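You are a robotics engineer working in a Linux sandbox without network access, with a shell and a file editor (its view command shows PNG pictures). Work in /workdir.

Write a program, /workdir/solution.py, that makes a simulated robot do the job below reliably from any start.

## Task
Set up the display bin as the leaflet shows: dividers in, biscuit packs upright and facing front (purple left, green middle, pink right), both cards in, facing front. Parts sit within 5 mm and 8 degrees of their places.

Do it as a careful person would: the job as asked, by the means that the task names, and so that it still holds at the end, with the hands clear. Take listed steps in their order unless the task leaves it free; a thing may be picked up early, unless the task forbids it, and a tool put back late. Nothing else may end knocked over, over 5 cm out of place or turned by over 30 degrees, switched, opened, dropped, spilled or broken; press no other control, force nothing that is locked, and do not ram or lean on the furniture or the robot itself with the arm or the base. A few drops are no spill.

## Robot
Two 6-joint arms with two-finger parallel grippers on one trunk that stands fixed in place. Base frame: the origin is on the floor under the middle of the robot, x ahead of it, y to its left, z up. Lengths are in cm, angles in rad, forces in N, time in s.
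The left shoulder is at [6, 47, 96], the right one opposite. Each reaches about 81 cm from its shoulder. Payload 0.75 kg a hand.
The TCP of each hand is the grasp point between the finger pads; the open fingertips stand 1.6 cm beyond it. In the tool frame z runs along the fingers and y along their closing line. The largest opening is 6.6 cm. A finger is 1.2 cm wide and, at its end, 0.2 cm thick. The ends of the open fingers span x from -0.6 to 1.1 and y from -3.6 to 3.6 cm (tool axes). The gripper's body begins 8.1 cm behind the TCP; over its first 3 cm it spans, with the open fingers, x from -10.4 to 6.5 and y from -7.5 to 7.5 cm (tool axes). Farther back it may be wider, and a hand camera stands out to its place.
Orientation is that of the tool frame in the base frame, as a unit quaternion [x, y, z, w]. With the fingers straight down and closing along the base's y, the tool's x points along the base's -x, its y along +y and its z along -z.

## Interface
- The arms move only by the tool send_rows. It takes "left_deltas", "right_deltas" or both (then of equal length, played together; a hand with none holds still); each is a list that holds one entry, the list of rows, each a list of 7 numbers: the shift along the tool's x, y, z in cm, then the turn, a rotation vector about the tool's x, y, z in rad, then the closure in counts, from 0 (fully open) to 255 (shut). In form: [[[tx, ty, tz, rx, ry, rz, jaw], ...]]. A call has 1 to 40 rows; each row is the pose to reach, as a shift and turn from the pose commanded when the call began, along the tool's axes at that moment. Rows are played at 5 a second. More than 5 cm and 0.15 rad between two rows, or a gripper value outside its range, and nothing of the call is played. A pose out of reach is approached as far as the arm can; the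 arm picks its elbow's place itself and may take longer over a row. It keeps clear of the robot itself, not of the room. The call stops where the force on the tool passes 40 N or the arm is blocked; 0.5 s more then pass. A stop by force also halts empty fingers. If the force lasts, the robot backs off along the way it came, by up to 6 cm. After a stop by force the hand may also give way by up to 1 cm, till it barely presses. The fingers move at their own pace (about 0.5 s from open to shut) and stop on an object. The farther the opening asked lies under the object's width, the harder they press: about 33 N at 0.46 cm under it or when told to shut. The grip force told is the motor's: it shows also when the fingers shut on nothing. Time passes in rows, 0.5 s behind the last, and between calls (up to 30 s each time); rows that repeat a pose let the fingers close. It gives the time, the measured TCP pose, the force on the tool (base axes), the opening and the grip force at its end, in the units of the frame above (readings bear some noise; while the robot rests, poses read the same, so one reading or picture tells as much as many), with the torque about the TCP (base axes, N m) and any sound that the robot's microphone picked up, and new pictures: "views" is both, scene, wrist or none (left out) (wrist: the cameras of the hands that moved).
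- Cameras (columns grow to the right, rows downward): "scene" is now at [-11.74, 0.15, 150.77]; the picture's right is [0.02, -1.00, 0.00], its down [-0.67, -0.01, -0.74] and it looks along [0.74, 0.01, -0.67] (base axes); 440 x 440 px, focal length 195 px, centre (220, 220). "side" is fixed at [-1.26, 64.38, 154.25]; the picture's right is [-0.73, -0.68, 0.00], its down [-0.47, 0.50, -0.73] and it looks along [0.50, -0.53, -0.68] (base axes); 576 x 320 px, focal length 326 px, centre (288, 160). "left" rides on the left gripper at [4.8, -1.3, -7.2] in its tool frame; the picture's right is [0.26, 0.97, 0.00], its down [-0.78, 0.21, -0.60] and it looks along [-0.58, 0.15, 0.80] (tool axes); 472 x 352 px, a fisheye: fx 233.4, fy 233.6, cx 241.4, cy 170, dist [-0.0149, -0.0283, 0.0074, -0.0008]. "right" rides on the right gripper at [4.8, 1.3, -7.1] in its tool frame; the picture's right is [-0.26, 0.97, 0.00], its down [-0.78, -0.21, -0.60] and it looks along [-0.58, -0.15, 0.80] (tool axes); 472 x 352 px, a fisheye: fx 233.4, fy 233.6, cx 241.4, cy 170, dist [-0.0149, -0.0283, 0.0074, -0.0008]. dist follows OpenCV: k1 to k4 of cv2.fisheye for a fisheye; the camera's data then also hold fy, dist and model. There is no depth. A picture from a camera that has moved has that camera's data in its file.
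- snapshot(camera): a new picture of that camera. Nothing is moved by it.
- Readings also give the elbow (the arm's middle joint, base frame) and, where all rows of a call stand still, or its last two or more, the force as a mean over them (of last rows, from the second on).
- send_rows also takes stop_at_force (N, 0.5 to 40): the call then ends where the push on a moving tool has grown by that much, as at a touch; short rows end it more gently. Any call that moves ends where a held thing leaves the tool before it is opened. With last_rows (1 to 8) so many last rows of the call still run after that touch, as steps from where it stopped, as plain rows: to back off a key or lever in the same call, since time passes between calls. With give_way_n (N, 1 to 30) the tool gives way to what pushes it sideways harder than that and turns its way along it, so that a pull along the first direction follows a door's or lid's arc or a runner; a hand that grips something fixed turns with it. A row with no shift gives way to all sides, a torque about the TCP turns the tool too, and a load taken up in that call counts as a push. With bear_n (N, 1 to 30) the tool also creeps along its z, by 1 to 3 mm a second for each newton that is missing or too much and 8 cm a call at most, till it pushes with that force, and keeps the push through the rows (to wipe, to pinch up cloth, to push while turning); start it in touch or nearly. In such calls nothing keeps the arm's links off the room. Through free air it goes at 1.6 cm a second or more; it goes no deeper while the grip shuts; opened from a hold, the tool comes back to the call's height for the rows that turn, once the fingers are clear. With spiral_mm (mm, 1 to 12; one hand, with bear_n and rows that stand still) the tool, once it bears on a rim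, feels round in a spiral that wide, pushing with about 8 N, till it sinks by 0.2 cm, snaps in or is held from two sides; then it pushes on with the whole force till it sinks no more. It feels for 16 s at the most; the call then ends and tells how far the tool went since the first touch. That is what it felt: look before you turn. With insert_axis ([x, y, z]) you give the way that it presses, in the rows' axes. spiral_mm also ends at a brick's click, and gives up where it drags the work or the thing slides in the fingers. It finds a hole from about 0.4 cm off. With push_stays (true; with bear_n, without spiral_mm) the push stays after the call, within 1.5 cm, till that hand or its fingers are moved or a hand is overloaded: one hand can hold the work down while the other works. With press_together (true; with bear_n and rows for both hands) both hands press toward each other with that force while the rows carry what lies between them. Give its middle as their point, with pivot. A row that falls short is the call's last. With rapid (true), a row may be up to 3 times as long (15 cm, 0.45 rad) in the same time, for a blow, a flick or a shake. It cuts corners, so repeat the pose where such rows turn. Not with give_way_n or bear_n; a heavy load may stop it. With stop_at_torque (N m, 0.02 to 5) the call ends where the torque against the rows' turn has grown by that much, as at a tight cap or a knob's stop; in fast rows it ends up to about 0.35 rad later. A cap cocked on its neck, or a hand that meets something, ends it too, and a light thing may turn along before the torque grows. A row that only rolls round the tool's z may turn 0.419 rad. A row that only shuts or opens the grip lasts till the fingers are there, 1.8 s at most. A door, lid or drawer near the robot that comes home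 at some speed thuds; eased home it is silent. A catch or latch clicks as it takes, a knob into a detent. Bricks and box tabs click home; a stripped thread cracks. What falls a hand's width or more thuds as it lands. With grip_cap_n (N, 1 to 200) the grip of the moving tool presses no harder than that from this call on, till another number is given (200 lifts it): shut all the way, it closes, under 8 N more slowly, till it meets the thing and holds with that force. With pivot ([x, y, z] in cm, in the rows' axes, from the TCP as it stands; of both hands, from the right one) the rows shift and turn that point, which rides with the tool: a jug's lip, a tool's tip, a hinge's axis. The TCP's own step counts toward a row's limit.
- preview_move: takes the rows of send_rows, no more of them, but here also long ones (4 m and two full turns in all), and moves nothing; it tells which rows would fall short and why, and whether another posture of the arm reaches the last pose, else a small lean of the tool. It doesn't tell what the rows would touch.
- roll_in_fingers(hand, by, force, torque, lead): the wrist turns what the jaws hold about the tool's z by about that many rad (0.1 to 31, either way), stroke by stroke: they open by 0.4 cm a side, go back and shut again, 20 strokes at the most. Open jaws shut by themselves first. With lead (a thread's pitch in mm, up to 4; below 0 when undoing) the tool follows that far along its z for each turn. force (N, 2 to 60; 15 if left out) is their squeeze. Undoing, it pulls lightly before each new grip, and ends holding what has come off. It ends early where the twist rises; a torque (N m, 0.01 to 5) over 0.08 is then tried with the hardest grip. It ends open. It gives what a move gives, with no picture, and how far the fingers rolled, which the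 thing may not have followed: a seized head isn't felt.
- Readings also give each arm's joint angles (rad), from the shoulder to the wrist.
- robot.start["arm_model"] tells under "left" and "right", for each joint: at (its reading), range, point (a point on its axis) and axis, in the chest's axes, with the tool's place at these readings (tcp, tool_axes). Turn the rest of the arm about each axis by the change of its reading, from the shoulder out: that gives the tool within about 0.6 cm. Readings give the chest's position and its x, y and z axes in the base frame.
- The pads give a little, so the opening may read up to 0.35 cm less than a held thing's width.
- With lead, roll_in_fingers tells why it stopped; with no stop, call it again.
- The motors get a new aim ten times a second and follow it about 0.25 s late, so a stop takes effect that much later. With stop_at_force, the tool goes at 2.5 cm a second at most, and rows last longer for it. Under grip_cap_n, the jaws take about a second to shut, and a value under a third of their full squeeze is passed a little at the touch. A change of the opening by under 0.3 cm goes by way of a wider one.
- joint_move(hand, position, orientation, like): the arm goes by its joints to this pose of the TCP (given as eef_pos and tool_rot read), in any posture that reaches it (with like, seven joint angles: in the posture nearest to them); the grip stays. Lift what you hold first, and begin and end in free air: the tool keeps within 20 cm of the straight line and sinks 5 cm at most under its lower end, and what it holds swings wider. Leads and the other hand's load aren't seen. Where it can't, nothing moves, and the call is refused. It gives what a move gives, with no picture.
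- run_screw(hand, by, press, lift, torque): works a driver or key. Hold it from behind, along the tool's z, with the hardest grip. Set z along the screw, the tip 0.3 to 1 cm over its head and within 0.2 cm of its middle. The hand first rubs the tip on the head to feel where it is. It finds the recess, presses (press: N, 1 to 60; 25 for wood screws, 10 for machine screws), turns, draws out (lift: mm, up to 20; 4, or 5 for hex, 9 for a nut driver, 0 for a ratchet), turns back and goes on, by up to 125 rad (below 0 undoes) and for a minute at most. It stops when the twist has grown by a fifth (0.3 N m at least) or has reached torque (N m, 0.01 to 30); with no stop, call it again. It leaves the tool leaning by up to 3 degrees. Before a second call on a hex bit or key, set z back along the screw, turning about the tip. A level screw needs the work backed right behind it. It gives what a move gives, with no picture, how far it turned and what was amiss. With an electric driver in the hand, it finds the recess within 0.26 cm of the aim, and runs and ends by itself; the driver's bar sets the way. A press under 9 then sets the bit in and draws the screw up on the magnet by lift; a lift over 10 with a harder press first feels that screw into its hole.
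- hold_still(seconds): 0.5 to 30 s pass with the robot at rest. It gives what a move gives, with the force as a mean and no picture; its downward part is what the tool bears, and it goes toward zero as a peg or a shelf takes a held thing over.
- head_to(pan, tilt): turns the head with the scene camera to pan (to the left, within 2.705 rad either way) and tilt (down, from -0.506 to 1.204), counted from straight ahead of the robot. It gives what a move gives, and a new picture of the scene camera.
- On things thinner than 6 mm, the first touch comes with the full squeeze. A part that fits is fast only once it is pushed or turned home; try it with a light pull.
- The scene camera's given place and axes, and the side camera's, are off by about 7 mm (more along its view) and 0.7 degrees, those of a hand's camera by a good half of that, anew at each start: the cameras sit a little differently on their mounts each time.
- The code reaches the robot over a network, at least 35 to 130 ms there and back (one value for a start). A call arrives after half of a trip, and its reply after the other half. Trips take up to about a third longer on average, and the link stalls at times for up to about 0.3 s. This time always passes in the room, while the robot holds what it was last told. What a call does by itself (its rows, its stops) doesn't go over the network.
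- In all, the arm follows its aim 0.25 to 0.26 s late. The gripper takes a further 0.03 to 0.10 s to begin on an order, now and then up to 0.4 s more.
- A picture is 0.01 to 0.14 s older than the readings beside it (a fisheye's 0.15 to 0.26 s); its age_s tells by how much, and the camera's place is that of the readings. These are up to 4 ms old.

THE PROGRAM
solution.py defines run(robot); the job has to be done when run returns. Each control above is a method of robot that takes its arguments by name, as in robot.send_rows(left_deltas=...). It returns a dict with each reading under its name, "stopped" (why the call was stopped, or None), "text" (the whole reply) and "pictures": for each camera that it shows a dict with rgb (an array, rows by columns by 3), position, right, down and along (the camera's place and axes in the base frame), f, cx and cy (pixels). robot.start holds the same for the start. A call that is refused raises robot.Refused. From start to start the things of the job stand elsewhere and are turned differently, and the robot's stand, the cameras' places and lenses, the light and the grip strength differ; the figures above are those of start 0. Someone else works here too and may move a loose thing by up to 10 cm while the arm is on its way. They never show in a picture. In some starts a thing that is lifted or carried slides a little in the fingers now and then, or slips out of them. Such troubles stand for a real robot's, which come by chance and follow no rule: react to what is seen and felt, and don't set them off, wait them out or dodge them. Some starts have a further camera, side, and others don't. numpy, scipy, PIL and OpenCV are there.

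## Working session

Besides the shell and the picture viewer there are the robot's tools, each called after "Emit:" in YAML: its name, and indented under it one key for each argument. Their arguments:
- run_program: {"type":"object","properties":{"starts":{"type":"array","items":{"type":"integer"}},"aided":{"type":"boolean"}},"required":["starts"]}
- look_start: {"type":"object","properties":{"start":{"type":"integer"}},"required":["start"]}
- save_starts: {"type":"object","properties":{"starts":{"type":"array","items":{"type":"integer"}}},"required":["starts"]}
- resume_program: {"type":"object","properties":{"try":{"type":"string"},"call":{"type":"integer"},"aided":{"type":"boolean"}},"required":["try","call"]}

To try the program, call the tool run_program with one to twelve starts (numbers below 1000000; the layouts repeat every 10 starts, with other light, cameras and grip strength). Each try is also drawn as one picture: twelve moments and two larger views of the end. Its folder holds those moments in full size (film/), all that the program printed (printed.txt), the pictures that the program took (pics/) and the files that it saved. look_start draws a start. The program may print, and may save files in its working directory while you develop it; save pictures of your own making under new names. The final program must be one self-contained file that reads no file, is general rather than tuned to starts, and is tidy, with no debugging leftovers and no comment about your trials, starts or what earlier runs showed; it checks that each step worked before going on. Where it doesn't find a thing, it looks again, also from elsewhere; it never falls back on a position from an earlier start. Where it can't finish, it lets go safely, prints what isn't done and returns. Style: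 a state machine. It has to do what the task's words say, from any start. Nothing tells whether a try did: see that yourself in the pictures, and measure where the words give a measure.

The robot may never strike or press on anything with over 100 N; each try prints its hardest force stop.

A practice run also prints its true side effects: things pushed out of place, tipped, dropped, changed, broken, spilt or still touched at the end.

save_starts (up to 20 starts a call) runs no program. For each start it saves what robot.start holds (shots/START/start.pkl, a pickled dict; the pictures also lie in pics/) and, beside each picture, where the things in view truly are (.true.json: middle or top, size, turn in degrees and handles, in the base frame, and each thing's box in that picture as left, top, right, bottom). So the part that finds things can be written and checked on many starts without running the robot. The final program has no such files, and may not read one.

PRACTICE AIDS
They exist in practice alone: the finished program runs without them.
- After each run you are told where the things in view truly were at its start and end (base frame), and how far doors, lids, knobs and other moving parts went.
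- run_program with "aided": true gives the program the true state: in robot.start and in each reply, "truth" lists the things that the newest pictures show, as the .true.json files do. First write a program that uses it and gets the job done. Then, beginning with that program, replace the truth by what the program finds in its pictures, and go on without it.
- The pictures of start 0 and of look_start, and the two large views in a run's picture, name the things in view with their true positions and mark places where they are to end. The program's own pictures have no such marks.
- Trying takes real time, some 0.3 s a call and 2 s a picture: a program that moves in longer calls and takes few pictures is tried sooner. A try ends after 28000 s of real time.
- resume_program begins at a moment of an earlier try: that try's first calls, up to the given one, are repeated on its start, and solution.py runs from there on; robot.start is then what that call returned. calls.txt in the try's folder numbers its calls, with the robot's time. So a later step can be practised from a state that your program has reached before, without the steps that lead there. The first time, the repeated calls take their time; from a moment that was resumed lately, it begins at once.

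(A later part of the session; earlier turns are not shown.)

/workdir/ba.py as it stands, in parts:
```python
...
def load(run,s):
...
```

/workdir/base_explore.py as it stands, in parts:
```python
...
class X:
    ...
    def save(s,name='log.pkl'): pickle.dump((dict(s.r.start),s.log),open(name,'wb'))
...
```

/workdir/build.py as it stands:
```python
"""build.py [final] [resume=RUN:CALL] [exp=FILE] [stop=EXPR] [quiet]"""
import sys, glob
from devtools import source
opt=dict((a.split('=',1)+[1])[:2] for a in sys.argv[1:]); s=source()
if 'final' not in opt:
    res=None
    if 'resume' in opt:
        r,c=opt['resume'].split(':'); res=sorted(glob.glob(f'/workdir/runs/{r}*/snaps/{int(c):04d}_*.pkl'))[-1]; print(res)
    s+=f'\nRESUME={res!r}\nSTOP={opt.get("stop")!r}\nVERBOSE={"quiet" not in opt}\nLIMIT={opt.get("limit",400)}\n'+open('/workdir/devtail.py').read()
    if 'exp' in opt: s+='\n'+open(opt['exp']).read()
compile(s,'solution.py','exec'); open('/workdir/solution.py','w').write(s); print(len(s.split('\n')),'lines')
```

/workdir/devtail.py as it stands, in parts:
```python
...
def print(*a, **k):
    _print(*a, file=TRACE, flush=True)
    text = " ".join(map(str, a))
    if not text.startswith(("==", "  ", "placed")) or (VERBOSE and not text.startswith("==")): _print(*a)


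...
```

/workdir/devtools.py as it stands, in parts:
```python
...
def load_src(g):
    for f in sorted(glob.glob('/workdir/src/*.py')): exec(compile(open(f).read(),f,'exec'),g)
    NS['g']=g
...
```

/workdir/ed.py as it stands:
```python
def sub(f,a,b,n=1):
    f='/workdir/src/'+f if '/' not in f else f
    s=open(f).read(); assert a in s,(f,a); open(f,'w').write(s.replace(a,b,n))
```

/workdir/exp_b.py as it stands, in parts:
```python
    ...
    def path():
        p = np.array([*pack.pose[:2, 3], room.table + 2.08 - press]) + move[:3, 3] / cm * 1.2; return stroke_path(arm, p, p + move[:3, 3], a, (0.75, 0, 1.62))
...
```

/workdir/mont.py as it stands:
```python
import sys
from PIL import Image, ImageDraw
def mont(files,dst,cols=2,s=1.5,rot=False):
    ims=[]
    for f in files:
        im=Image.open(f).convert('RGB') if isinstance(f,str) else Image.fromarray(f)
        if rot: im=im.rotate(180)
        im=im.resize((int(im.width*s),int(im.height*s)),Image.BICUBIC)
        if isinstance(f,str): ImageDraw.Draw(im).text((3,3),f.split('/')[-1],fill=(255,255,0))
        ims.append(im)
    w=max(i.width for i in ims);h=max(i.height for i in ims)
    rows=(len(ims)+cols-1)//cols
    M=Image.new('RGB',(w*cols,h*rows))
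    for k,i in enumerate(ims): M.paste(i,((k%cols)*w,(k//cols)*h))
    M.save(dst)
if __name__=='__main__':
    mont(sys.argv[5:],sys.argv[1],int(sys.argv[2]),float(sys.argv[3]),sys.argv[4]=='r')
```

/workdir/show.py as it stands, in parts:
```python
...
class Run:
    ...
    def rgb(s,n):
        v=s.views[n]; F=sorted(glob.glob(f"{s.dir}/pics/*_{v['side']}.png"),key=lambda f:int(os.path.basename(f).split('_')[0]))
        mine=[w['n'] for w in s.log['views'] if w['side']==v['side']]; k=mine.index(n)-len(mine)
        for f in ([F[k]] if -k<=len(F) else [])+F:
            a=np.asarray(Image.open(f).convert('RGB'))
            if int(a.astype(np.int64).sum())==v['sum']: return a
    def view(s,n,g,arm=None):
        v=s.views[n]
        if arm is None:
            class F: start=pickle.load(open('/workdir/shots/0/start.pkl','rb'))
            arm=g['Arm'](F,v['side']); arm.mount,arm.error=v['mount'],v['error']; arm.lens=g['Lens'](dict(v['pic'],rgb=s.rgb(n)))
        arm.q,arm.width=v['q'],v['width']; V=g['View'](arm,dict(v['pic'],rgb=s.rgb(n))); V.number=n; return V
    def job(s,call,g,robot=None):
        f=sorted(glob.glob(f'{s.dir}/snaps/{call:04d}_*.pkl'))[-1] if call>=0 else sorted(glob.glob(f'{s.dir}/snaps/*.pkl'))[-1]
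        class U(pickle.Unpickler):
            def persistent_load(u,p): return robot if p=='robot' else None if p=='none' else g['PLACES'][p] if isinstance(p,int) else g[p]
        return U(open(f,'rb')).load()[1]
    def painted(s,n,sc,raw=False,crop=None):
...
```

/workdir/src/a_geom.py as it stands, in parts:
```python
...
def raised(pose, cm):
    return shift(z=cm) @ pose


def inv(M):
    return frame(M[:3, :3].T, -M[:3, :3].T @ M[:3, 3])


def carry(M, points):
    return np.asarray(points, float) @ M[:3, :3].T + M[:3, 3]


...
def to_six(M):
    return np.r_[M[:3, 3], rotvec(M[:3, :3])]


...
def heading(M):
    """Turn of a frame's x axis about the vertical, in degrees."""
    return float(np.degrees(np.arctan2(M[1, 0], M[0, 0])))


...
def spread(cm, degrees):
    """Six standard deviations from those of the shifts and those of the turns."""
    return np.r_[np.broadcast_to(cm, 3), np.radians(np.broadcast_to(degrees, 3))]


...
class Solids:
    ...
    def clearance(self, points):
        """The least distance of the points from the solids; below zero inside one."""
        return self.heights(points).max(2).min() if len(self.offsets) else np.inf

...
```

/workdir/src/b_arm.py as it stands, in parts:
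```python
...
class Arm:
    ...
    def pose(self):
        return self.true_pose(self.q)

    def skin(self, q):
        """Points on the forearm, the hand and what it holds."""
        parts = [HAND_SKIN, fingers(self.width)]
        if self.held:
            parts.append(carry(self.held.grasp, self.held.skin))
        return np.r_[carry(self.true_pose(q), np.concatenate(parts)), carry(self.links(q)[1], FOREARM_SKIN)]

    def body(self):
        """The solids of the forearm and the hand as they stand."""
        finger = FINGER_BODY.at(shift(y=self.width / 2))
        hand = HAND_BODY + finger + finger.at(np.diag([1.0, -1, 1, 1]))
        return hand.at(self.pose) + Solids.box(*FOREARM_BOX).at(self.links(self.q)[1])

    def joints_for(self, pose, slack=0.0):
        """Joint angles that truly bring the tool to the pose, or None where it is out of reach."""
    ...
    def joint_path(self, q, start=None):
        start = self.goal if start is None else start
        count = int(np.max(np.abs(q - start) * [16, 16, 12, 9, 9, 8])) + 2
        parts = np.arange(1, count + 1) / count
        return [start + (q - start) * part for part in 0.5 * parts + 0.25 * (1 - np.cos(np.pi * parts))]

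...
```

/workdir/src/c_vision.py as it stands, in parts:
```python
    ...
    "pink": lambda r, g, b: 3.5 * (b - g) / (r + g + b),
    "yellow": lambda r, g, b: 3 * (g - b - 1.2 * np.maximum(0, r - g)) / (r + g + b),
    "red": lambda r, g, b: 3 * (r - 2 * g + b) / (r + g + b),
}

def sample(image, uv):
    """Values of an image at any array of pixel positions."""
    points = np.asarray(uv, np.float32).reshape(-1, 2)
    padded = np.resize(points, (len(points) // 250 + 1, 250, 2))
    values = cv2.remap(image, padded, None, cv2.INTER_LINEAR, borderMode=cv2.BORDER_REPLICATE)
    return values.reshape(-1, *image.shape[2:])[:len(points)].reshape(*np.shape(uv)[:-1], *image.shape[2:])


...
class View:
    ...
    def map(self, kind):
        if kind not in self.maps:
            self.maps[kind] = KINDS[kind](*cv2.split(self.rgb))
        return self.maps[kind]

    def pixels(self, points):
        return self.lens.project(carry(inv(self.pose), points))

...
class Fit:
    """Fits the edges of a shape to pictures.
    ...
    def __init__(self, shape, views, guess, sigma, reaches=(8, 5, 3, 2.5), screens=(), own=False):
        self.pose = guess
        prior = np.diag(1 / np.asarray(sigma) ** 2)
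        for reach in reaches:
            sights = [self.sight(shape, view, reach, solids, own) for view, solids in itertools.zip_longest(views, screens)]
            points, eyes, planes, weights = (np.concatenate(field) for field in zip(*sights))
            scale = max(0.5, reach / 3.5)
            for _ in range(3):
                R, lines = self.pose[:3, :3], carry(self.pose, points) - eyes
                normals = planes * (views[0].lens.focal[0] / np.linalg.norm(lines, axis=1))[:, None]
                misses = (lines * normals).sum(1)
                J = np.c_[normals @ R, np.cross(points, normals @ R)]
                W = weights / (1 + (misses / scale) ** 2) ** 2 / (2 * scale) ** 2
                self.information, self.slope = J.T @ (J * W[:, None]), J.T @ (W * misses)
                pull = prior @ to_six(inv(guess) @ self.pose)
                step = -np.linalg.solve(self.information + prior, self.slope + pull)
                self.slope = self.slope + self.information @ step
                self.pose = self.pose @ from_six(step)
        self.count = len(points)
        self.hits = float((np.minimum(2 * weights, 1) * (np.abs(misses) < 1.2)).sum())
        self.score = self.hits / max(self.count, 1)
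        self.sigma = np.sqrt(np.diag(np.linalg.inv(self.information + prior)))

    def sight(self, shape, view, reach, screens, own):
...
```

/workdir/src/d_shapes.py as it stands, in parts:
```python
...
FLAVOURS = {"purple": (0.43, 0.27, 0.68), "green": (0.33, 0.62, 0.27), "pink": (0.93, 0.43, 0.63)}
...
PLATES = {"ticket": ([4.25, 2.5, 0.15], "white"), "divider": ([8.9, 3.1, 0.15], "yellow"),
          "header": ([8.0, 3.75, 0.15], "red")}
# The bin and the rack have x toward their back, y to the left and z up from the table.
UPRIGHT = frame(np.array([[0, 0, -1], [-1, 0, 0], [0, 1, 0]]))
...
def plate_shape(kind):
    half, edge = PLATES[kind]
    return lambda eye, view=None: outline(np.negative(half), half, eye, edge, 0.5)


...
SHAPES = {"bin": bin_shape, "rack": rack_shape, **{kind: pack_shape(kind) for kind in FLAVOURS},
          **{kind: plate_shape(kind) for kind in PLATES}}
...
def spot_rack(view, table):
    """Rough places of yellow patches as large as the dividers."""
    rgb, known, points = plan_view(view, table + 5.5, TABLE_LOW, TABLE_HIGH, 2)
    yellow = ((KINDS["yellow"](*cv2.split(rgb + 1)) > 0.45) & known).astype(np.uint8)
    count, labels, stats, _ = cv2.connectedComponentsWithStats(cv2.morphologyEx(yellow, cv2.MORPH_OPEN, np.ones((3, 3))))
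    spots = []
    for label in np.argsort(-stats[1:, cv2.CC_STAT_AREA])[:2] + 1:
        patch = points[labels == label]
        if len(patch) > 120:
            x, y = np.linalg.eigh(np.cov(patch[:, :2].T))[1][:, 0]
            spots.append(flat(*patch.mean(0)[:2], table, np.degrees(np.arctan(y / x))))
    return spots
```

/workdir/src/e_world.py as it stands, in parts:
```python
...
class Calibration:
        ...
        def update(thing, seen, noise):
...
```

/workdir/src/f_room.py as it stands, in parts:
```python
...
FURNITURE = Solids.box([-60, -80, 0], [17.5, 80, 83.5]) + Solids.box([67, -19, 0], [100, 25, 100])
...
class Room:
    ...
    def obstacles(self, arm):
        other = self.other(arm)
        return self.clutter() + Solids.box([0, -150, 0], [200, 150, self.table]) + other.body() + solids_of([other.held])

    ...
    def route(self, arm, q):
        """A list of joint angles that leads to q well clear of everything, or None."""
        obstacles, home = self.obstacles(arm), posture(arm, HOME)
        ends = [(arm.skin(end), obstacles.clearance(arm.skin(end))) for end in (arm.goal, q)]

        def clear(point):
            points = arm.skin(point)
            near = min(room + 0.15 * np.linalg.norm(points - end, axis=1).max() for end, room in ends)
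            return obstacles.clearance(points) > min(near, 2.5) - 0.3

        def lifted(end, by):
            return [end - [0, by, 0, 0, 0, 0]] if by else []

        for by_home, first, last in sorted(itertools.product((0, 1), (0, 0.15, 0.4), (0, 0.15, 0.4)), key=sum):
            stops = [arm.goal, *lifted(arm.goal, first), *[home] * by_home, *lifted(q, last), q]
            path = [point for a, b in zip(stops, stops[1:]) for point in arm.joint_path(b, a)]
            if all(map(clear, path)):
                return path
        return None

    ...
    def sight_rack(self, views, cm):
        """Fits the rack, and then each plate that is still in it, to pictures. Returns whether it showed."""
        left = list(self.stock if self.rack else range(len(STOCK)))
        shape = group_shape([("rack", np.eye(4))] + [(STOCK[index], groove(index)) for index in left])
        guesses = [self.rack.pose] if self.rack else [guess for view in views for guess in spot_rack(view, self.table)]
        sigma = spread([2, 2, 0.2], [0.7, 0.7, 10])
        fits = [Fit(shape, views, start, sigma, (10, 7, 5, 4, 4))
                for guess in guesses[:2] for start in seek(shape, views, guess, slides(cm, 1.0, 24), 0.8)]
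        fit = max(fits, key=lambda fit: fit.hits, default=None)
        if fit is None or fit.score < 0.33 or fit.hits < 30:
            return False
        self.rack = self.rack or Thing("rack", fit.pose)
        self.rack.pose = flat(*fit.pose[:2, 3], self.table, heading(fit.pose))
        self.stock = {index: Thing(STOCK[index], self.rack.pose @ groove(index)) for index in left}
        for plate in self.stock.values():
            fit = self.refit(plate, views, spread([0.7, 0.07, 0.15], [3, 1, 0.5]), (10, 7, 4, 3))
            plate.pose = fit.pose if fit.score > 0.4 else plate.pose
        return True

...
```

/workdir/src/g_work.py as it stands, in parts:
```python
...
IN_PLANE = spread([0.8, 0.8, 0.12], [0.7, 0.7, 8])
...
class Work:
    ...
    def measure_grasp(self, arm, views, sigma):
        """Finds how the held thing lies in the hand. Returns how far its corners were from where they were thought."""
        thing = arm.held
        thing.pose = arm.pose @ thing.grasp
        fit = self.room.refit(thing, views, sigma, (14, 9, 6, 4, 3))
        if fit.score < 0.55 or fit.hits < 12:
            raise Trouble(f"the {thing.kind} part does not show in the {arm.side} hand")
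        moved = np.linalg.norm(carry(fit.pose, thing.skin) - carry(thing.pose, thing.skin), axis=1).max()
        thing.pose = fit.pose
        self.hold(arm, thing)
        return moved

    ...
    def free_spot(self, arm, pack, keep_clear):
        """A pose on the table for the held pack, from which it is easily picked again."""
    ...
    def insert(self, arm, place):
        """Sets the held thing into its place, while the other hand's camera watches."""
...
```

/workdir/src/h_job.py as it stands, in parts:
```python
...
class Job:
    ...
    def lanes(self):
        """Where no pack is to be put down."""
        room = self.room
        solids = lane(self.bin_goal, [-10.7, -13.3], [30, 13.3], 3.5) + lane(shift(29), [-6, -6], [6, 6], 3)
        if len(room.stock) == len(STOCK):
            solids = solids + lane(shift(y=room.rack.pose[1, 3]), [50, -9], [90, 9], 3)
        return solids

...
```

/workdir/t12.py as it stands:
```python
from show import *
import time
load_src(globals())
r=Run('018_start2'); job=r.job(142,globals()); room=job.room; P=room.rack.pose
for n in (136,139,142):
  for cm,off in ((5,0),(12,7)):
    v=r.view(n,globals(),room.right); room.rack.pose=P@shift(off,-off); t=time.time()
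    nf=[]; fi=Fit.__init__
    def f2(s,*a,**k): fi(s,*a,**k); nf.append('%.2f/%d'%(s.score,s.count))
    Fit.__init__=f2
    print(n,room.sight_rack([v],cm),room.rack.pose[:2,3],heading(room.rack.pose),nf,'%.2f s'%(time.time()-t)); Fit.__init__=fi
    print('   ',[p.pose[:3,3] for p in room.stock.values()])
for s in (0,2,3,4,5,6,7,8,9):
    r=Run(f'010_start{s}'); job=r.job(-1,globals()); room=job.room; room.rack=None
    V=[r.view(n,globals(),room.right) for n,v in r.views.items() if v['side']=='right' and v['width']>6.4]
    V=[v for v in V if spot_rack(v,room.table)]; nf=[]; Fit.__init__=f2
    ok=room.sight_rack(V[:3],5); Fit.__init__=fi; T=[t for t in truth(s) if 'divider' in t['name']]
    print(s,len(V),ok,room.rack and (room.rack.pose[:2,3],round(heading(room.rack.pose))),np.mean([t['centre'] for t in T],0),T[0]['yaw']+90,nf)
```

Emit:
run_program:
  starts: [2,3,5]

```text
start 2: the program ran to its end; ended at 326 s after 203 calls; force stops 0; side effects: w divider0 is still touched; picture: runs/021_start2/film.png
truly, at the start (base frame, cm): bin divider middle [74.1, -34.7, 77.6], turned -62.0 degrees; bin divider middle [76.8, -33.3, 77.6], turned -62.0 degrees; price ticket middle [71.3, -36.2, 77.0], turned -62.0 degrees; header card middle [79.5, -31.9, 78.2], turned -62.0 degrees; blueberry biscuit pack middle [55.3, -44.6, 75.0], turned -111.0 degrees; blueberry biscuit pack middle [37.5, 21.7, 75.0], turned -108.0 degrees; blueberry biscuit pack middle [70.6, 33.8, 75.0], turned -66.0 degrees; blueberry biscuit pack middle [44.4, -31.9, 75.0], turned -126.0 degrees; blueberry biscuit pack middle [54.1, 21.6, 75.0], turned -116.0 degrees; matcha biscuit pack middle [54.1, -32.3, 75.0], turned -86.0 degrees; matcha biscuit pack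 middle [53.1, 32.3, 75.0], turned -8.0 degrees; matcha biscuit pack middle [45.4, -47.0, 75.0], turned -69.0 degrees; matcha biscuit pack middle [53.4, 48.6, 75.0], turned -85.0 degrees; matcha biscuit pack middle [62.5, 49.3, 75.0], turned -83.0 degrees; strawberry biscuit pack middle [43.9, 31.8, 75.0], turned -84.0 degrees; strawberry biscuit pack middle [45.7, -20.1, 75.0], turned -98.0 degrees
truly, at the end (base frame, cm): bin divider middle [42.0, 4.3, 84.3], turned -178.0 degrees; bin divider middle [67.1, -37.6, 77.6], turned -110.0 degrees; price ticket middle [61.2, -35.4, 77.0], turned -110.0 degrees; header card middle [69.3, -38.4, 78.2], turned -110.0 degrees; blueberry biscuit pack middle [35.4, -49.8, 75.0], turned 120.0 degrees; blueberry biscuit pack middle [37.5, 21.7, 75.0], turned -108.0 degrees; blueberry biscuit pack middle [70.6, 33.8, 75.0], turned -66.0 degrees; blueberry biscuit pack middle [44.4, -31.9, 75.0], turned -126.0 degrees; blueberry biscuit pack middle [54.1, 21.6, 75.0], turned -116.0 degrees; matcha biscuit pack middle [35.0, -28.0, 75.0], turned -29.0 degrees; matcha biscuit pack middle [53.1, 32.3, 75.0], turned -8.0 degrees; matcha biscuit pack middle [45.4, -47.0, 75.0], turned -69.0 degrees; matcha biscuit pack middle [53.4, 48.6, 75.0], turned -85.0 degrees; matcha biscuit pack middle [62.5, 49.3, 75.0], turned -83.0 degrees; strawberry biscuit pack middle [43.9, 31.8, 75.0], turned -84.0 degrees; strawberry biscuit pack middle [45.7, -20.1, 75.0], turned -98.0 degrees
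insert: the divider part does not show in the right hand
  table 74.14 offsets [array([-0.1, -0.1,  0.2, -1.6, -2.1, -1.9]), array([-0.5,  0.2, -0.7,  0.2,  1.8, -3.2])]
   bin [42.59 -0.06] 2.1
   rack [ 65.12 -37.4 ] -19.6
   15 packs: gr 53.9 48.0 -86 c2; pu 54.4 21.1 -117 c2; pu 71.0 33.1 -66 c2; gr 63.1 48.7 -84 c2; pi 64.6 22.0 -87 c2; pu 37.8 21.4 -108 c2; gr 53.5 31.8 -8 c2; pi 42.0 48.5 -88 c2; pi 44.3 31.4 -84 c2; pi 45.7 -20.5 -98 c2; pu 44.3 -32.2 -127 c2; pi 54.5 -19.6 -88 c2; gr 45.1 -47.3 -70 c2; gr 34.9 -28.2 -30 c2; pu 35.2 -50.0 120 c2
calls 203 pictures 44 robot time 325.8 real 198 cpu 24

start 3: the program ran to its end; ended at 288 s after 176 calls; force stops 0; side effects: w divider0 is still touched; picture: runs/021_start3/film.png
truly, at the start (base frame, cm): bin divider middle [65.7, -35.1, 77.6], turned -104.0 degrees; bin divider middle [68.6, -35.8, 77.6], turned -104.0 degrees; price ticket middle [62.6, -34.3, 77.0], turned -104.0 degrees; header card middle [71.6, -36.5, 78.2], turned -104.0 degrees; blueberry biscuit pack middle [54.8, -45.8, 75.0], turned -89.0 degrees; blueberry biscuit pack middle [31.1, 15.7, 75.0], turned -81.0 degrees; blueberry biscuit pack middle [74.1, 31.6, 75.0], turned -93.0 degrees; blueberry biscuit pack middle [38.5, -31.9, 75.0], turned -97.0 degrees; blueberry biscuit pack middle [55.4, 20.8, 75.0], turned -108.0 degrees; matcha biscuit pack middle [52.4, -32.7, 75.0], turned -69.0 degrees; matcha biscuit pack middle [55.2, 31.2, 75.0], turned -78.0 degrees; matcha biscuit pack middle [45.1, -44.3, 75.0], turned -86.0 degrees; matcha biscuit pack middle [53.3, 46.3, 75.0], turned -94.0 degrees; matcha biscuit pack middle [61.9, 42.2, 75.0], turned -93.0 degrees; strawberry biscuit pack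 middle [42.4, 25.3, 75.0], turned -2.0 degrees; strawberry biscuit pack middle [41.2, -21.2, 75.0], turned -117.0 degrees
truly, at the end (base frame, cm): bin divider middle [43.7, 4.4, 84.8], turned -179.0 degrees; bin divider middle [67.5, -36.0, 77.6], turned -106.0 degrees; price ticket middle [61.6, -34.3, 77.0], turned -106.0 degrees; header card middle [70.7, -36.9, 78.2], turned -106.0 degrees; blueberry biscuit pack middle [54.8, -45.8, 75.0], turned -89.0 degrees; blueberry biscuit pack middle [31.5, 22.4, 75.0], turned -179.0 degrees; blueberry biscuit pack middle [74.1, 31.6, 75.0], turned -93.0 degrees; blueberry biscuit pack middle [38.5, -31.9, 75.0], turned -97.0 degrees; blueberry biscuit pack middle [55.4, 20.8, 75.0], turned -108.0 degrees; matcha biscuit pack middle [52.4, -32.7, 75.0], turned -69.0 degrees; matcha biscuit pack middle [55.2, 31.2, 75.0], turned -78.0 degrees; matcha biscuit pack middle [45.1, -44.3, 75.0], turned -86.0 degrees; matcha biscuit pack middle [53.3, 46.3, 75.0], turned -94.0 degrees; matcha biscuit pack middle [61.9, 42.2, 75.0], turned -93.0 degrees; strawberry biscuit pack middle [42.4, 25.3, 75.0], turned -2.0 degrees; strawberry biscuit pack middle [41.2, -21.2, 75.0], turned -117.0 degrees
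insert: the divider part does not show in the right hand
  table 74.04 offsets [array([ 0.3, -0.3,  0.1, -2.7,  0.5,  1.6]), array([-0.9, -0.1,  0.3,  2. ,  2.6, -3. ])]
   bin [43.04 -0.41] 0.2
   rack [ 64.99 -35.89] -16.5
   15 packs: pu 73.6 31.0 -94 c2; pi 63.3 19.9 -90 c2; pu 54.9 20.4 -108 c2; gr 61.5 41.7 -93 c2; gr 53.0 45.8 -95 c2; pi 42.0 24.9 -3 c2; gr 54.8 30.7 -78 c2; pi 33.4 44.9 -110 c2; pi 61.7 -20.3 -75 c2; pu 37.6 -32.1 -97 c2; pi 40.4 -21.4 -117 c2; pu 53.7 -46.1 -89 c2; gr 51.5 -33.0 -70 c2; gr 44.1 -44.6 -86 c2; pu 31.0 22.1 -179 c2
calls 176 pictures 40 robot time 287.4 real 171 cpu 20

start 5: the program ran to its end; ended at 174 s after 111 calls; force stops 0; side effects: w blueberry1 is still touched; picture: runs/021_start5/film.png
truly, at the start (base frame, cm): bin divider middle [65.7, -36.3, 77.6], turned -98.0 degrees; bin divider middle [68.7, -36.7, 77.6], turned -98.0 degrees; price ticket middle [62.6, -35.8, 77.0], turned -98.0 degrees; header card middle [71.7, -37.1, 78.2], turned -98.0 degrees; blueberry biscuit pack middle [66.0, -53.0, 75.0], turned 118.0 degrees; blueberry biscuit pack middle [35.5, 9.8, 75.0], turned -62.0 degrees; blueberry biscuit pack middle [63.5, 28.1, 75.0], turned -92.0 degrees; blueberry biscuit pack middle [32.7, -31.2, 75.0], turned -129.0 degrees; blueberry biscuit pack middle [45.7, 15.6, 75.0], turned -75.0 degrees; matcha biscuit pack middle [51.7, -36.8, 75.0], turned -76.0 degrees; matcha biscuit pack middle [55.5, 21.0, 75.0], turned -94.0 degrees; matcha biscuit pack middle [53.3, -53.9, 75.0], turned -56.0 degrees; matcha biscuit pack middle [52.4, 34.7, 75.0], turned -81.0 degrees; matcha biscuit pack middle [64.6, 41.6, 75.0], turned -96.0 degrees; strawberry biscuit pack middle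 [43.3, 28.7, 75.0], turned -92.0 degrees; strawberry biscuit pack middle [45.6, -25.2, 75.0], turned -90.0 degrees
truly, at the end (base frame, cm): bin divider middle [65.7, -36.3, 77.6], turned -98.0 degrees; bin divider middle [68.7, -36.7, 77.6], turned -98.0 degrees; price ticket middle [62.6, -35.8, 77.0], turned -98.0 degrees; header card middle [71.7, -37.1, 78.2], turned -98.0 degrees; blueberry biscuit pack middle [66.0, -53.0, 75.0], turned 118.0 degrees; blueberry biscuit pack middle [35.6, 9.7, 81.1], turned -61.0 degrees; blueberry biscuit pack middle [63.5, 28.1, 75.0], turned -92.0 degrees; blueberry biscuit pack middle [32.7, -31.2, 75.0], turned -129.0 degrees; blueberry biscuit pack middle [45.7, 15.6, 75.0], turned -75.0 degrees; matcha biscuit pack middle [51.7, -36.8, 75.0], turned -76.0 degrees; matcha biscuit pack middle [55.5, 21.0, 75.0], turned -94.0 degrees; matcha biscuit pack middle [53.3, -53.9, 75.0], turned -56.0 degrees; matcha biscuit pack middle [52.4, 34.7, 75.0], turned -81.0 degrees; matcha biscuit pack middle [64.6, 41.6, 75.0], turned -96.0 degrees; strawberry biscuit pack middle [43.3, 28.7, 75.0], turned -92.0 degrees; strawberry biscuit pack middle [45.6, -25.2, 75.0], turned -90.0 degrees
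shift_pack: the left hand has no free way
  table 74.07 offsets [array([-0.6,  0. ,  0.4,  4. ,  2.4, -4.4]), array([ 0.8, -0.1,  0.1, -0.2, -0.7,  0.3])]
   bin [51.44 -4.29] 0.7
   rack [ 66.96 -35.42] -6.6
   14 packs: pu 62.7 28.9 -91 c2; gr 54.8 21.7 -93 c2; pu 45.1 16.2 -75 c2; gr 63.6 42.4 -95 c2; gr 51.6 35.4 -80 c2; pi 30.9 39.8 -42 c2; pi 42.5 29.2 -92 c2; pu 32.7 -30.7 -128 c2; pi 66.0 15.4 -105 c2; pu 66.2 -52.0 118 c2; gr 53.6 -53.0 -56 c2; pi 54.4 -25.5 -83 c2; pi 45.5 -24.5 -89 c2; gr 51.8 -36.0 -75 c2
calls 111 pictures 32 robot time 174.1 real 105 cpu 15
```

```bash
cd /workdir; python show.py 021_start2 a 2 1.5 198-203;  python show.py 021_start3 b 2 1.5 170-176; python - <<'EOF'
from PIL import Image
a=Image.open('/workdir/v/a.png'); b=Image.open('/workdir/v/b.png'); c=Image.new('RGB',(a.width,a.height+b.height)); c.paste(a,(0,0)); c.paste(b,(0,a.height)); c.save('/workdir/v/a.png')
EOF
```

```text
[201, 203]
[174, 176]
```

View /workdir/v/a.png

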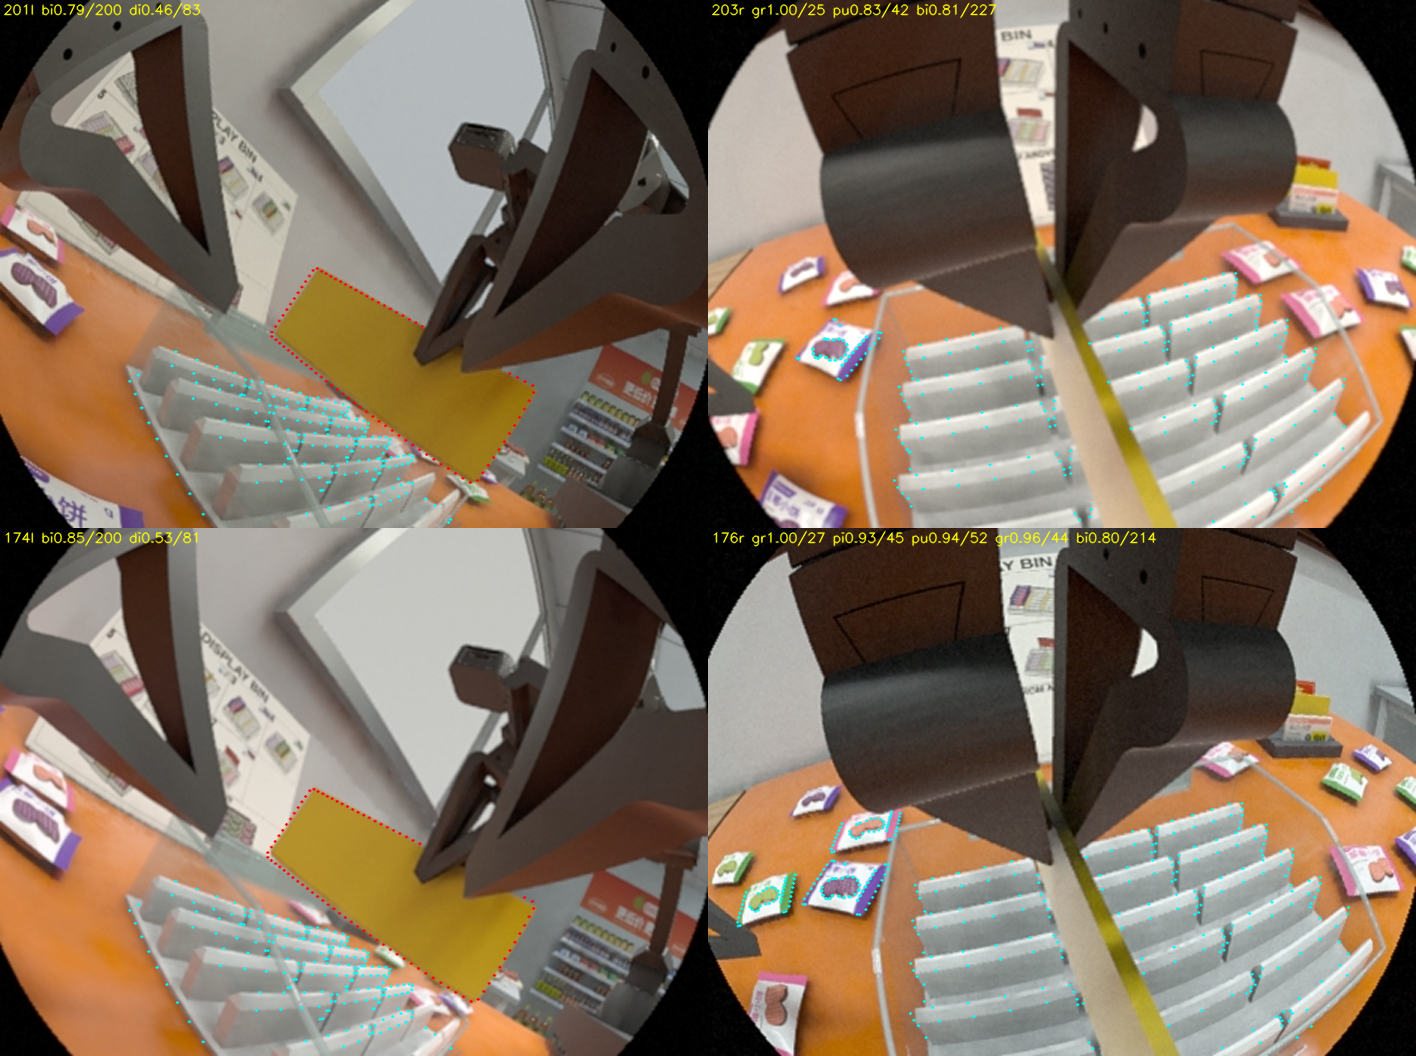

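```bash
cd /workdir; cat > t13.py <<'EOF'
from show import *
g={}; load_src(g); globals().update({k:v for k,v in g.items() if k[0]!='_'})
from mont import mont
ims=[]
for run,n in (('021_start2',201),('021_start3',174)):
    r=Run(run); V=r.view(n,g); f=[f for f in r.log['fits'] if f['n']==n and f['kind']=='divider'][-1]; V.pose=f['camera']
    print('moved',to_six(inv(f['guess'])@f['pose'])*[10,10,10,57,57,57])
    e=SHAPES['divider'](carry(inv(f['pose']),V.eye))
    for name,sel in (('top',e.points[:,1]>3.09),('bot',e.points[:,1]<-3.09),('+x',e.points[:,0]>8.89),('-x',e.points[:,0]<-8.89)):
        E=e[sel]; inw=E.inward*[1,1,0]; st=np.arange(-.5,.51,.1)
        uv=V.pixels(carry(f['pose'],(E.points[:,None]+st[:,None]*inw[:,None]/.707).reshape(-1,3))).reshape(len(inw),-1,2)
        print(name,'yellow',np.median(sample(V.map('yellow'),uv),0),'\n     blue',np.median(sample(V.rgb,uv)[...,2],0).round())
    ims.append(r.painted(n,4,False,(170,160,370,335)))
mont(ims,'/workdir/v/a.png',2,1)
EOF
python t13.py; python -c "
import json
for t in json.load(open('/workdir/shots/2/pics/000_scene.true.json'))['things'][:5]: print(t)"
```

```text
moved [-0.65  0.97 -0.3   0.01 -0.01  0.95]
top yellow [0.03 0.03 0.03 0.05 0.08 0.14 0.24 0.33 0.37 0.37 0.38] 
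     blue [126. 127. 125. 108.  86.  63.  41.  31.  28.  28.  27.]
bot yellow [-0.08 -0.1  -0.1  -0.06  0.01  0.05  0.14  0.19  0.28  0.34  0.39] 
     blue [109. 109. 104. 107. 103.  88.  58.  42.  36.  31.  29.]
+x yellow [0.03 0.04 0.07 0.1  0.16 0.26 0.37 0.44 0.47 0.47 0.48] 
     blue [92. 91. 87. 78. 61. 43. 28. 20. 19. 18. 17.]
-x yellow [0.01 0.01 0.01 0.01 0.02 0.03 0.07 0.12 0.18 0.27 0.35] 
     blue [135. 135. 135. 134. 131. 124. 113.  96.  77.  59.  45.]
moved [-1.84  0.29 -0.33 -0.01 -0.03  1.42]
top yellow [-0.01 -0.    0.    0.02  0.04  0.11  0.23  0.34  0.39  0.42  0.42] 
     blue [129. 130. 129. 119.  93.  70.  49.  39.  35.  32.  33.]
bot yellow [0.01 0.04 0.05 0.04 0.06 0.1  0.16 0.26 0.33 0.38 0.4 ] 
     blue [129. 129. 128. 125. 119.  90.  70.  51.  41.  36.  34.]
+x yellow [0.01 0.02 0.05 0.09 0.18 0.3  0.44 0.53 0.57 0.58 0.58] 
     blue [106. 105. 101.  89.  77.  58.  38.  26.  22.  21.  22.]
-x yellow [-0.   -0.   -0.    0.    0.01  0.02  0.06  0.12  0.19  0.28  0.34] 
     blue [209. 208. 202. 194. 178. 154. 130. 106.  79.  59.  47.]
{'name': 'bin divider', 'centre': [74.1, -34.7, 77.6], 'size': [17.8, 0.3, 6.2], 'yaw': -62.0, 'tilt': 3, 'foot_top_z': [74.5, 80.7], 'box': [263, 222, 285, 237]}
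{'name': 'bin divider', 'centre': [76.8, -33.3, 77.6], 'size': [17.8, 0.3, 6.2], 'yaw': -62.0, 'tilt': 3, 'foot_top_z': [74.5, 80.7], 'box': [260, 219, 282, 234]}
{'name': 'price ticket', 'centre': [71.3, -36.2, 77.0], 'size': [8.5, 0.3, 5.0], 'yaw': -62.0, 'tilt': 0, 'foot_top_z': [74.5, 79.5], 'box': [271, 228, 283, 237]}
{'name': 'header card', 'centre': [79.5, -31.9, 78.2], 'size': [16.0, 0.3, 7.5], 'yaw': -62.0, 'tilt': 3, 'foot_top_z': [74.5, 82.0], 'box': [258, 216, 278, 231]}
{'name': 'blueberry biscuit pack', 'centre': [55.3, -44.6, 75.0], 'size': [7.6, 5.8, 2.1], 'yaw': -111.0, 'tilt': 0, 'foot_top_z': [74.0, 76.1], 'box': [291, 249, 305, 260]}
```

```bash
cd /workdir; cat > /tmp/e.py <<'EOF'
import sys,re; sys.path.insert(0,'/workdir')
from ed import sub
sub('c_vision.py','''    "yellow": lambda r, g, b: 3 * (g - b - 1.2 * np.maximum(0, r - g)) / (r + g + b),
    "red": lambda r, g, b: 3 * (r - 2 * g + b) / (r + g + b),
''','''    "yellow": lambda r, g, b: 4 * (g - b - 1.2 * np.maximum(0, r - g)) / cv2.blur(r + g + b, (25, 25)),
    "red": lambda r, g, b: 3 * (r - 2 * g + b) / cv2.blur(r + g + b, (25, 25)),
''')
sub('d_shapes.py','''KINDS["yellow"](*cv2.split(rgb + 1)) > 0.45''','''KINDS["yellow"](*cv2.split(rgb / (rgb.sum(2, keepdims=True) + 1) + 1e-4)) > 0.6''')
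EOF
python /tmp/e.py; cat > t13.py <<'EOF'
from show import *
g={}; load_src(g); globals().update({k:v for k,v in g.items() if k[0]!='_'})
for run,n in (('021_start2',201),('021_start3',174)):
    r=Run(run); room=r.job(-1,g).room; V=r.view(n,g); f=[f for f in r.log['fits'] if f['n']==n and f['kind']=='divider'][-1]; V.pose=f['camera']
    for sg in (IN_PLANE,spread([.8,.8,.2],[1,1,8])):
        F=Fit(SHAPES['divider'],[V],f['guess'],sg,(14,9,6,4,3),[room.right.body()])
        print('moved',to_six(inv(f['guess'])@F.pose)*[10,10,10,57,57,57],F.score,F.count)
r=Run('021_start5'); job=r.job(-1,g); room=job.room; a=room.left
spot=job.work.free_spot(a,a.held,job.lanes()); print(spot[:3,3],heading(spot))
q=a.joints_for(raised(spot@inv(a.held.grasp),5),.04); print(a.goal,q)
ob=room.obstacles(a)
for name,o in (('all',ob),('furn',FURNITURE),('bin',room.bin.solids)): print(name,np.array([o.clearance(a.skin(p)) for p in [a.goal]+a.joint_path(q)]))
print(room.right.body().clearance(a.skin(q)))
EOF
python t13.py
```

```text
moved [-0.49  1.47 -0.33  0.01 -0.05  1.21] 0.5440009401505252 83
moved [-0.42  1.39 -2.26 -0.03 -0.6   0.87] 0.6789194819438888 83
moved [-1.72  0.14 -0.4  -0.01 -0.04  1.1 ] 0.5209134040791311 81
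moved [-1.71  0.31 -2.25 -0.06 -0.51  0.77] 0.6790123456790124 81
[35.  18.  75.1] -90.0
[-0.87  0.47  1.74 -0.13  0.7   0.3 ] [-0.7   0.38  1.96 -0.29  0.66  1.11]
all [1.21 1.23 1.28 1.45 2.38 3.31 3.11 3.1  3.07]
furn [8.4  8.52 8.7  8.93 9.09 9.37 9.62 9.82 9.91]
bin [1.21 1.23 1.28 1.45 2.38 3.31 4.12 4.81 5.36]
44.76363852904032
```

```bash
cd /workdir; cat > t13.py <<'EOF'
from show import *
g={}; load_src(g); globals().update({k:v for k,v in g.items() if k[0]!='_'})
ims=[]
for run,n in (('021_start2',201),('021_start3',174)):
    r=Run(run); room=r.job(-1,g).room; V=r.view(n,g); f=[f for f in r.log['fits'] if f['n']==n and f['kind']=='divider'][-1]; V.pose=f['camera']
    F=Fit(SHAPES['divider'],[V],f['guess'],IN_PLANE,(14,9,6,4,3),[room.right.body()])
    print('eye',carry(inv(F.pose),V.eye))
    P,E,N,W=F.sight(SHAPES['divider'],V,4,room.right.body(),False); L=carry(F.pose,P)-E; m=(L*N).sum(1)*233/np.linalg.norm(L,axis=1)*np.sign(((F.pose[:3,3]-E)*N).sum(1))
    for name,sel in (('top',P[:,1]>3.09),('bot',P[:,1]<-3.09),('+x',P[:,0]>8.89),('-x',P[:,0]<-8.89)):
        print(name,m[sel].round(1),'w',W[sel].mean())
    im=r.painted(n,4,True); uv=V.pixels(carry(F.pose,P))
    im=np.ascontiguousarray(im[::-1,::-1])
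    for a in uv: cv2.circle(im,tuple(((a+.5)*4*16-8).astype(int)),20,(255,0,0),-1,cv2.LINE_AA,4)
    ims.append(im[::-1,::-1][160*4:335*4,170*4:370*4])
mont(ims,'/workdir/v/a.png',2,1)
EOF
python t13.py
```

```text
eye [ 9.06  0.27 19.87]
top [ 0.2  0.2  0.2  0.4  0.2  0.1  0.1 -0.2 -0.3 -0.1 -0.5 -0.4 -0.5 -0.8 -0.6 -0.9 -0.8 -1.3 -1.4 -1.2 -3.2 -2.8 -2.5 -2.7] w 0.7301636015375456
bot [-0.4 -0.1 -3.2 -3.3 -3.6 -3.3 -3.  -3.  -3.6 -3.5 -3.7  3.1  2.2 -2.4 -1.6 -1.6 -1.4 -0.2  0.4  0.  -0.5 -0.6 -0.6 -0.2 -0.3 -0.4 -0.3  1.  -2.  -1.7  0.6  0.1 -1.2
 -1.8 -2.4] w 0.7876550988826369
+x [ 0.1 -0.5 -0.3 -0.7  3.5  0.4 -0.2 -0.1  0.   0.1  0.3  0.2] w 0.9499224772055944
-x [-3.2 -1.6 -1.7 -1.8 -1.9 -2.  -2.  -2.1 -2.4 -2.2 -2.3 -2.2] w 0.8800443733731905
eye [ 9.29 -0.47 19.44]
top [ 0.   0.4  0.2  0.   0.3  0.3  0.2 -0.   0.  -0.1 -0.1 -0.3 -0.4 -0.2 -0.1 -0.5 -0.5 -0.5 -0.6 -0.7 -2.  -2.2] w 0.8956618803468618
bot [ 1.7  1.2  1.   1.1 -3.6 -3.7 -3.7 -3.4 -3.  -2.5 -3.2 -3.6 -3.5 -3.3 -2.2 -1.8 -1.6 -1.4 -1.3 -1.4 -1.4 -0.3 -1.8 -2.8 -2.8 -1.2 -0.3 -0.2 -0.   0.4  0.6 -0.4 -1.4
 -1.6 -1.4] w 0.7694707793848855
+x [-0.4 -0.4 -0.5  2.4  0.3 -0.2 -0.   0.1 -0.   0.1  0.1  0.2] w 0.995863409092029
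-x [-3.4 -1.6 -1.7 -1.7 -1.9 -1.8 -1.8 -1.8 -1.7 -2.  -2.  -2.1] w 0.7638079399863879
```

View /workdir/v/a.png

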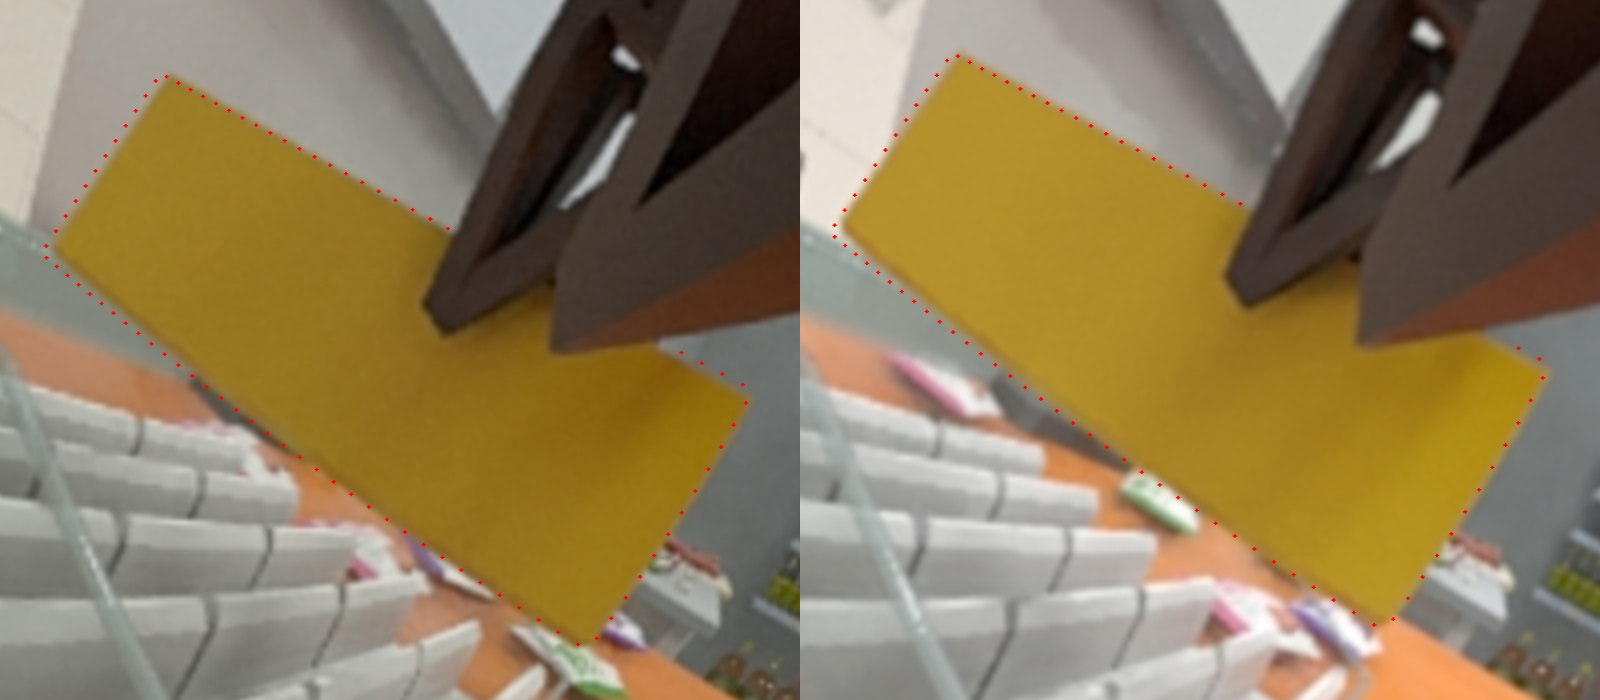

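```bash
cd /workdir; cat > /tmp/e.py <<'EOF'
import sys,re; sys.path.insert(0,'/workdir')
from ed import sub
sub('c_vision.py','(np.abs(misses) < 1.2)','(np.abs(misses) < max(1.2, 0.4 * reaches[-1]))')
sub('d_shapes.py','''    half, edge = PLATES[kind]
    return''','''    half, edge = np.subtract(PLATES[kind][0], BEVEL), PLATES[kind][1]
    return''')
sub('d_shapes.py','''# The bin and the rack have''','''BEVEL = np.array([0.07, 0.06, 0.03])
# The bin and the rack have''')
sub('f_room.py','fit.score < 0.33 or fit.hits < 30','fit.score < 0.37 or fit.hits < 30')
sub('f_room.py','''            near = min(room + 0.15 * np.linalg.norm(points - end, axis=1).max() for end, room in ends)
            return obstacles.clearance(points) > min(near, 2.5) - 0.3
''','''            near = min(room + 0.15 * max(0, np.linalg.norm(points - end, axis=1).max() - 5) for end, room in ends)
            return obstacles.clearance(points) > min(near - 0.3, margin)
''')
sub('f_room.py','def clear(point):','def clear(point, margin):')
sub('f_room.py','''        for by_home, first, last in sorted(itertools.product((0, 1), (0, 0.15, 0.4), (0, 0.15, 0.4)), key=sum):
''','''        ways = sorted(itertools.product((0, 1), (0, 0.15, 0.4), (0, 0.15, 0.4)), key=sum)
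        for margin, (by_home, first, last) in itertools.product((2.2, 0.8), ways):
''')
sub('f_room.py','if all(map(clear, path)):','if all(clear(point, margin) for point in path):')
sub('g_work.py','sigma, (14, 9, 6, 4, 3))','sigma, (14, 9, 6, 4, 3) if thing.kind in FLAVOURS else (14, 9, 6, 5))')
EOF
python /tmp/e.py; python t12.py 2>&1 | tail -20; ls runs/021_start[235]/snaps | tr '\n' ' '; python build.py exp=exp_d.py limit=300 resume=021_start2:193 | head -1
```

```text
Traceback (most recent call last):
  File "/workdir/t12.py", line 7, in <module>
    v=r.view(n,globals(),room.right); room.rack.pose=P@shift(off,-off); t=time.time()
  File "/workdir/show.py", line 20, in view
    arm.q,arm.width=v['q'],v['width']; V=g['View'](arm,dict(v['pic'],rgb=s.rgb(n))); V.number=n; return V
                                         ~~~~~~~~~^^^^^^^^^^^^^^^^^^^^^^^^^^^^^^^^^
  File "/workdir/src/c_vision.py", line 95, in __init__
    self.arm, self.lens, self.q, self.width = arm, arm.lens, arm.q, arm.width
                                                   ^^^^^^^^
AttributeError: 'Arm' object has no attribute 'lens'. Did you mean: 'links'?
runs/021_start2/snaps: 0000_calibrate.pkl 0032_survey.pkl 0105_choose.pkl 0105_pull_bin.pkl 0125_choose.pkl 0125_take_plate.pkl 0128_pull_rack.pkl 0133_choose.pkl 0133_take_plate.pkl 0136_pull_rack.pkl 0136_shift_pack.pkl 0149_choose.pkl 0149_take_plate.pkl 0153_pull_rack.pkl 0153_shift_pack.pkl 0173_choose.pkl 0173_take_plate.pkl 0177_pull_rack.pkl 0182_choose.pkl 0182_take_plate.pkl 0191_insert.pkl 0203_None.pkl 0203_recover.pkl  runs/021_start3/snaps: 0000_calibrate.pkl 0032_survey.pkl 0105_choose.pkl 0105_shift_pack.pkl 0118_choose.pkl 0118_pull_bin.pkl 0137_choose.pkl 0137_take_plate.pkl 0140_pull_rack.pkl 0145_choose.pkl 0145_take_plate.pkl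 0148_pull_rack.pkl 0153_choose.pkl 0153_take_plate.pkl 0162_insert.pkl 0176_None.pkl 0176_recover.pkl  runs/021_start5/snaps: 0000_calibrate.pkl 0032_survey.pkl 0104_choose.pkl 0104_shift_pack.pkl 0111_None.pkl 0111_recover.pkl Traceback (most recent call last):
  File "/workdir/build.py", line 8, in <module>
    r,c=opt['resume'].split(':'); res=sorted(glob.glob(f'/workdir/runs/{r}*/snaps/{int(c):04d}_*.pkl'))[-1]; print(res)
                                      ~~~~~~~~~~~~~~~~~~~~~~~~~~~~~~~~~~~~~~~~~~~~~~~~~~~~~~~~~~~~~~~~~^^^^
IndexError: list index out of range
```

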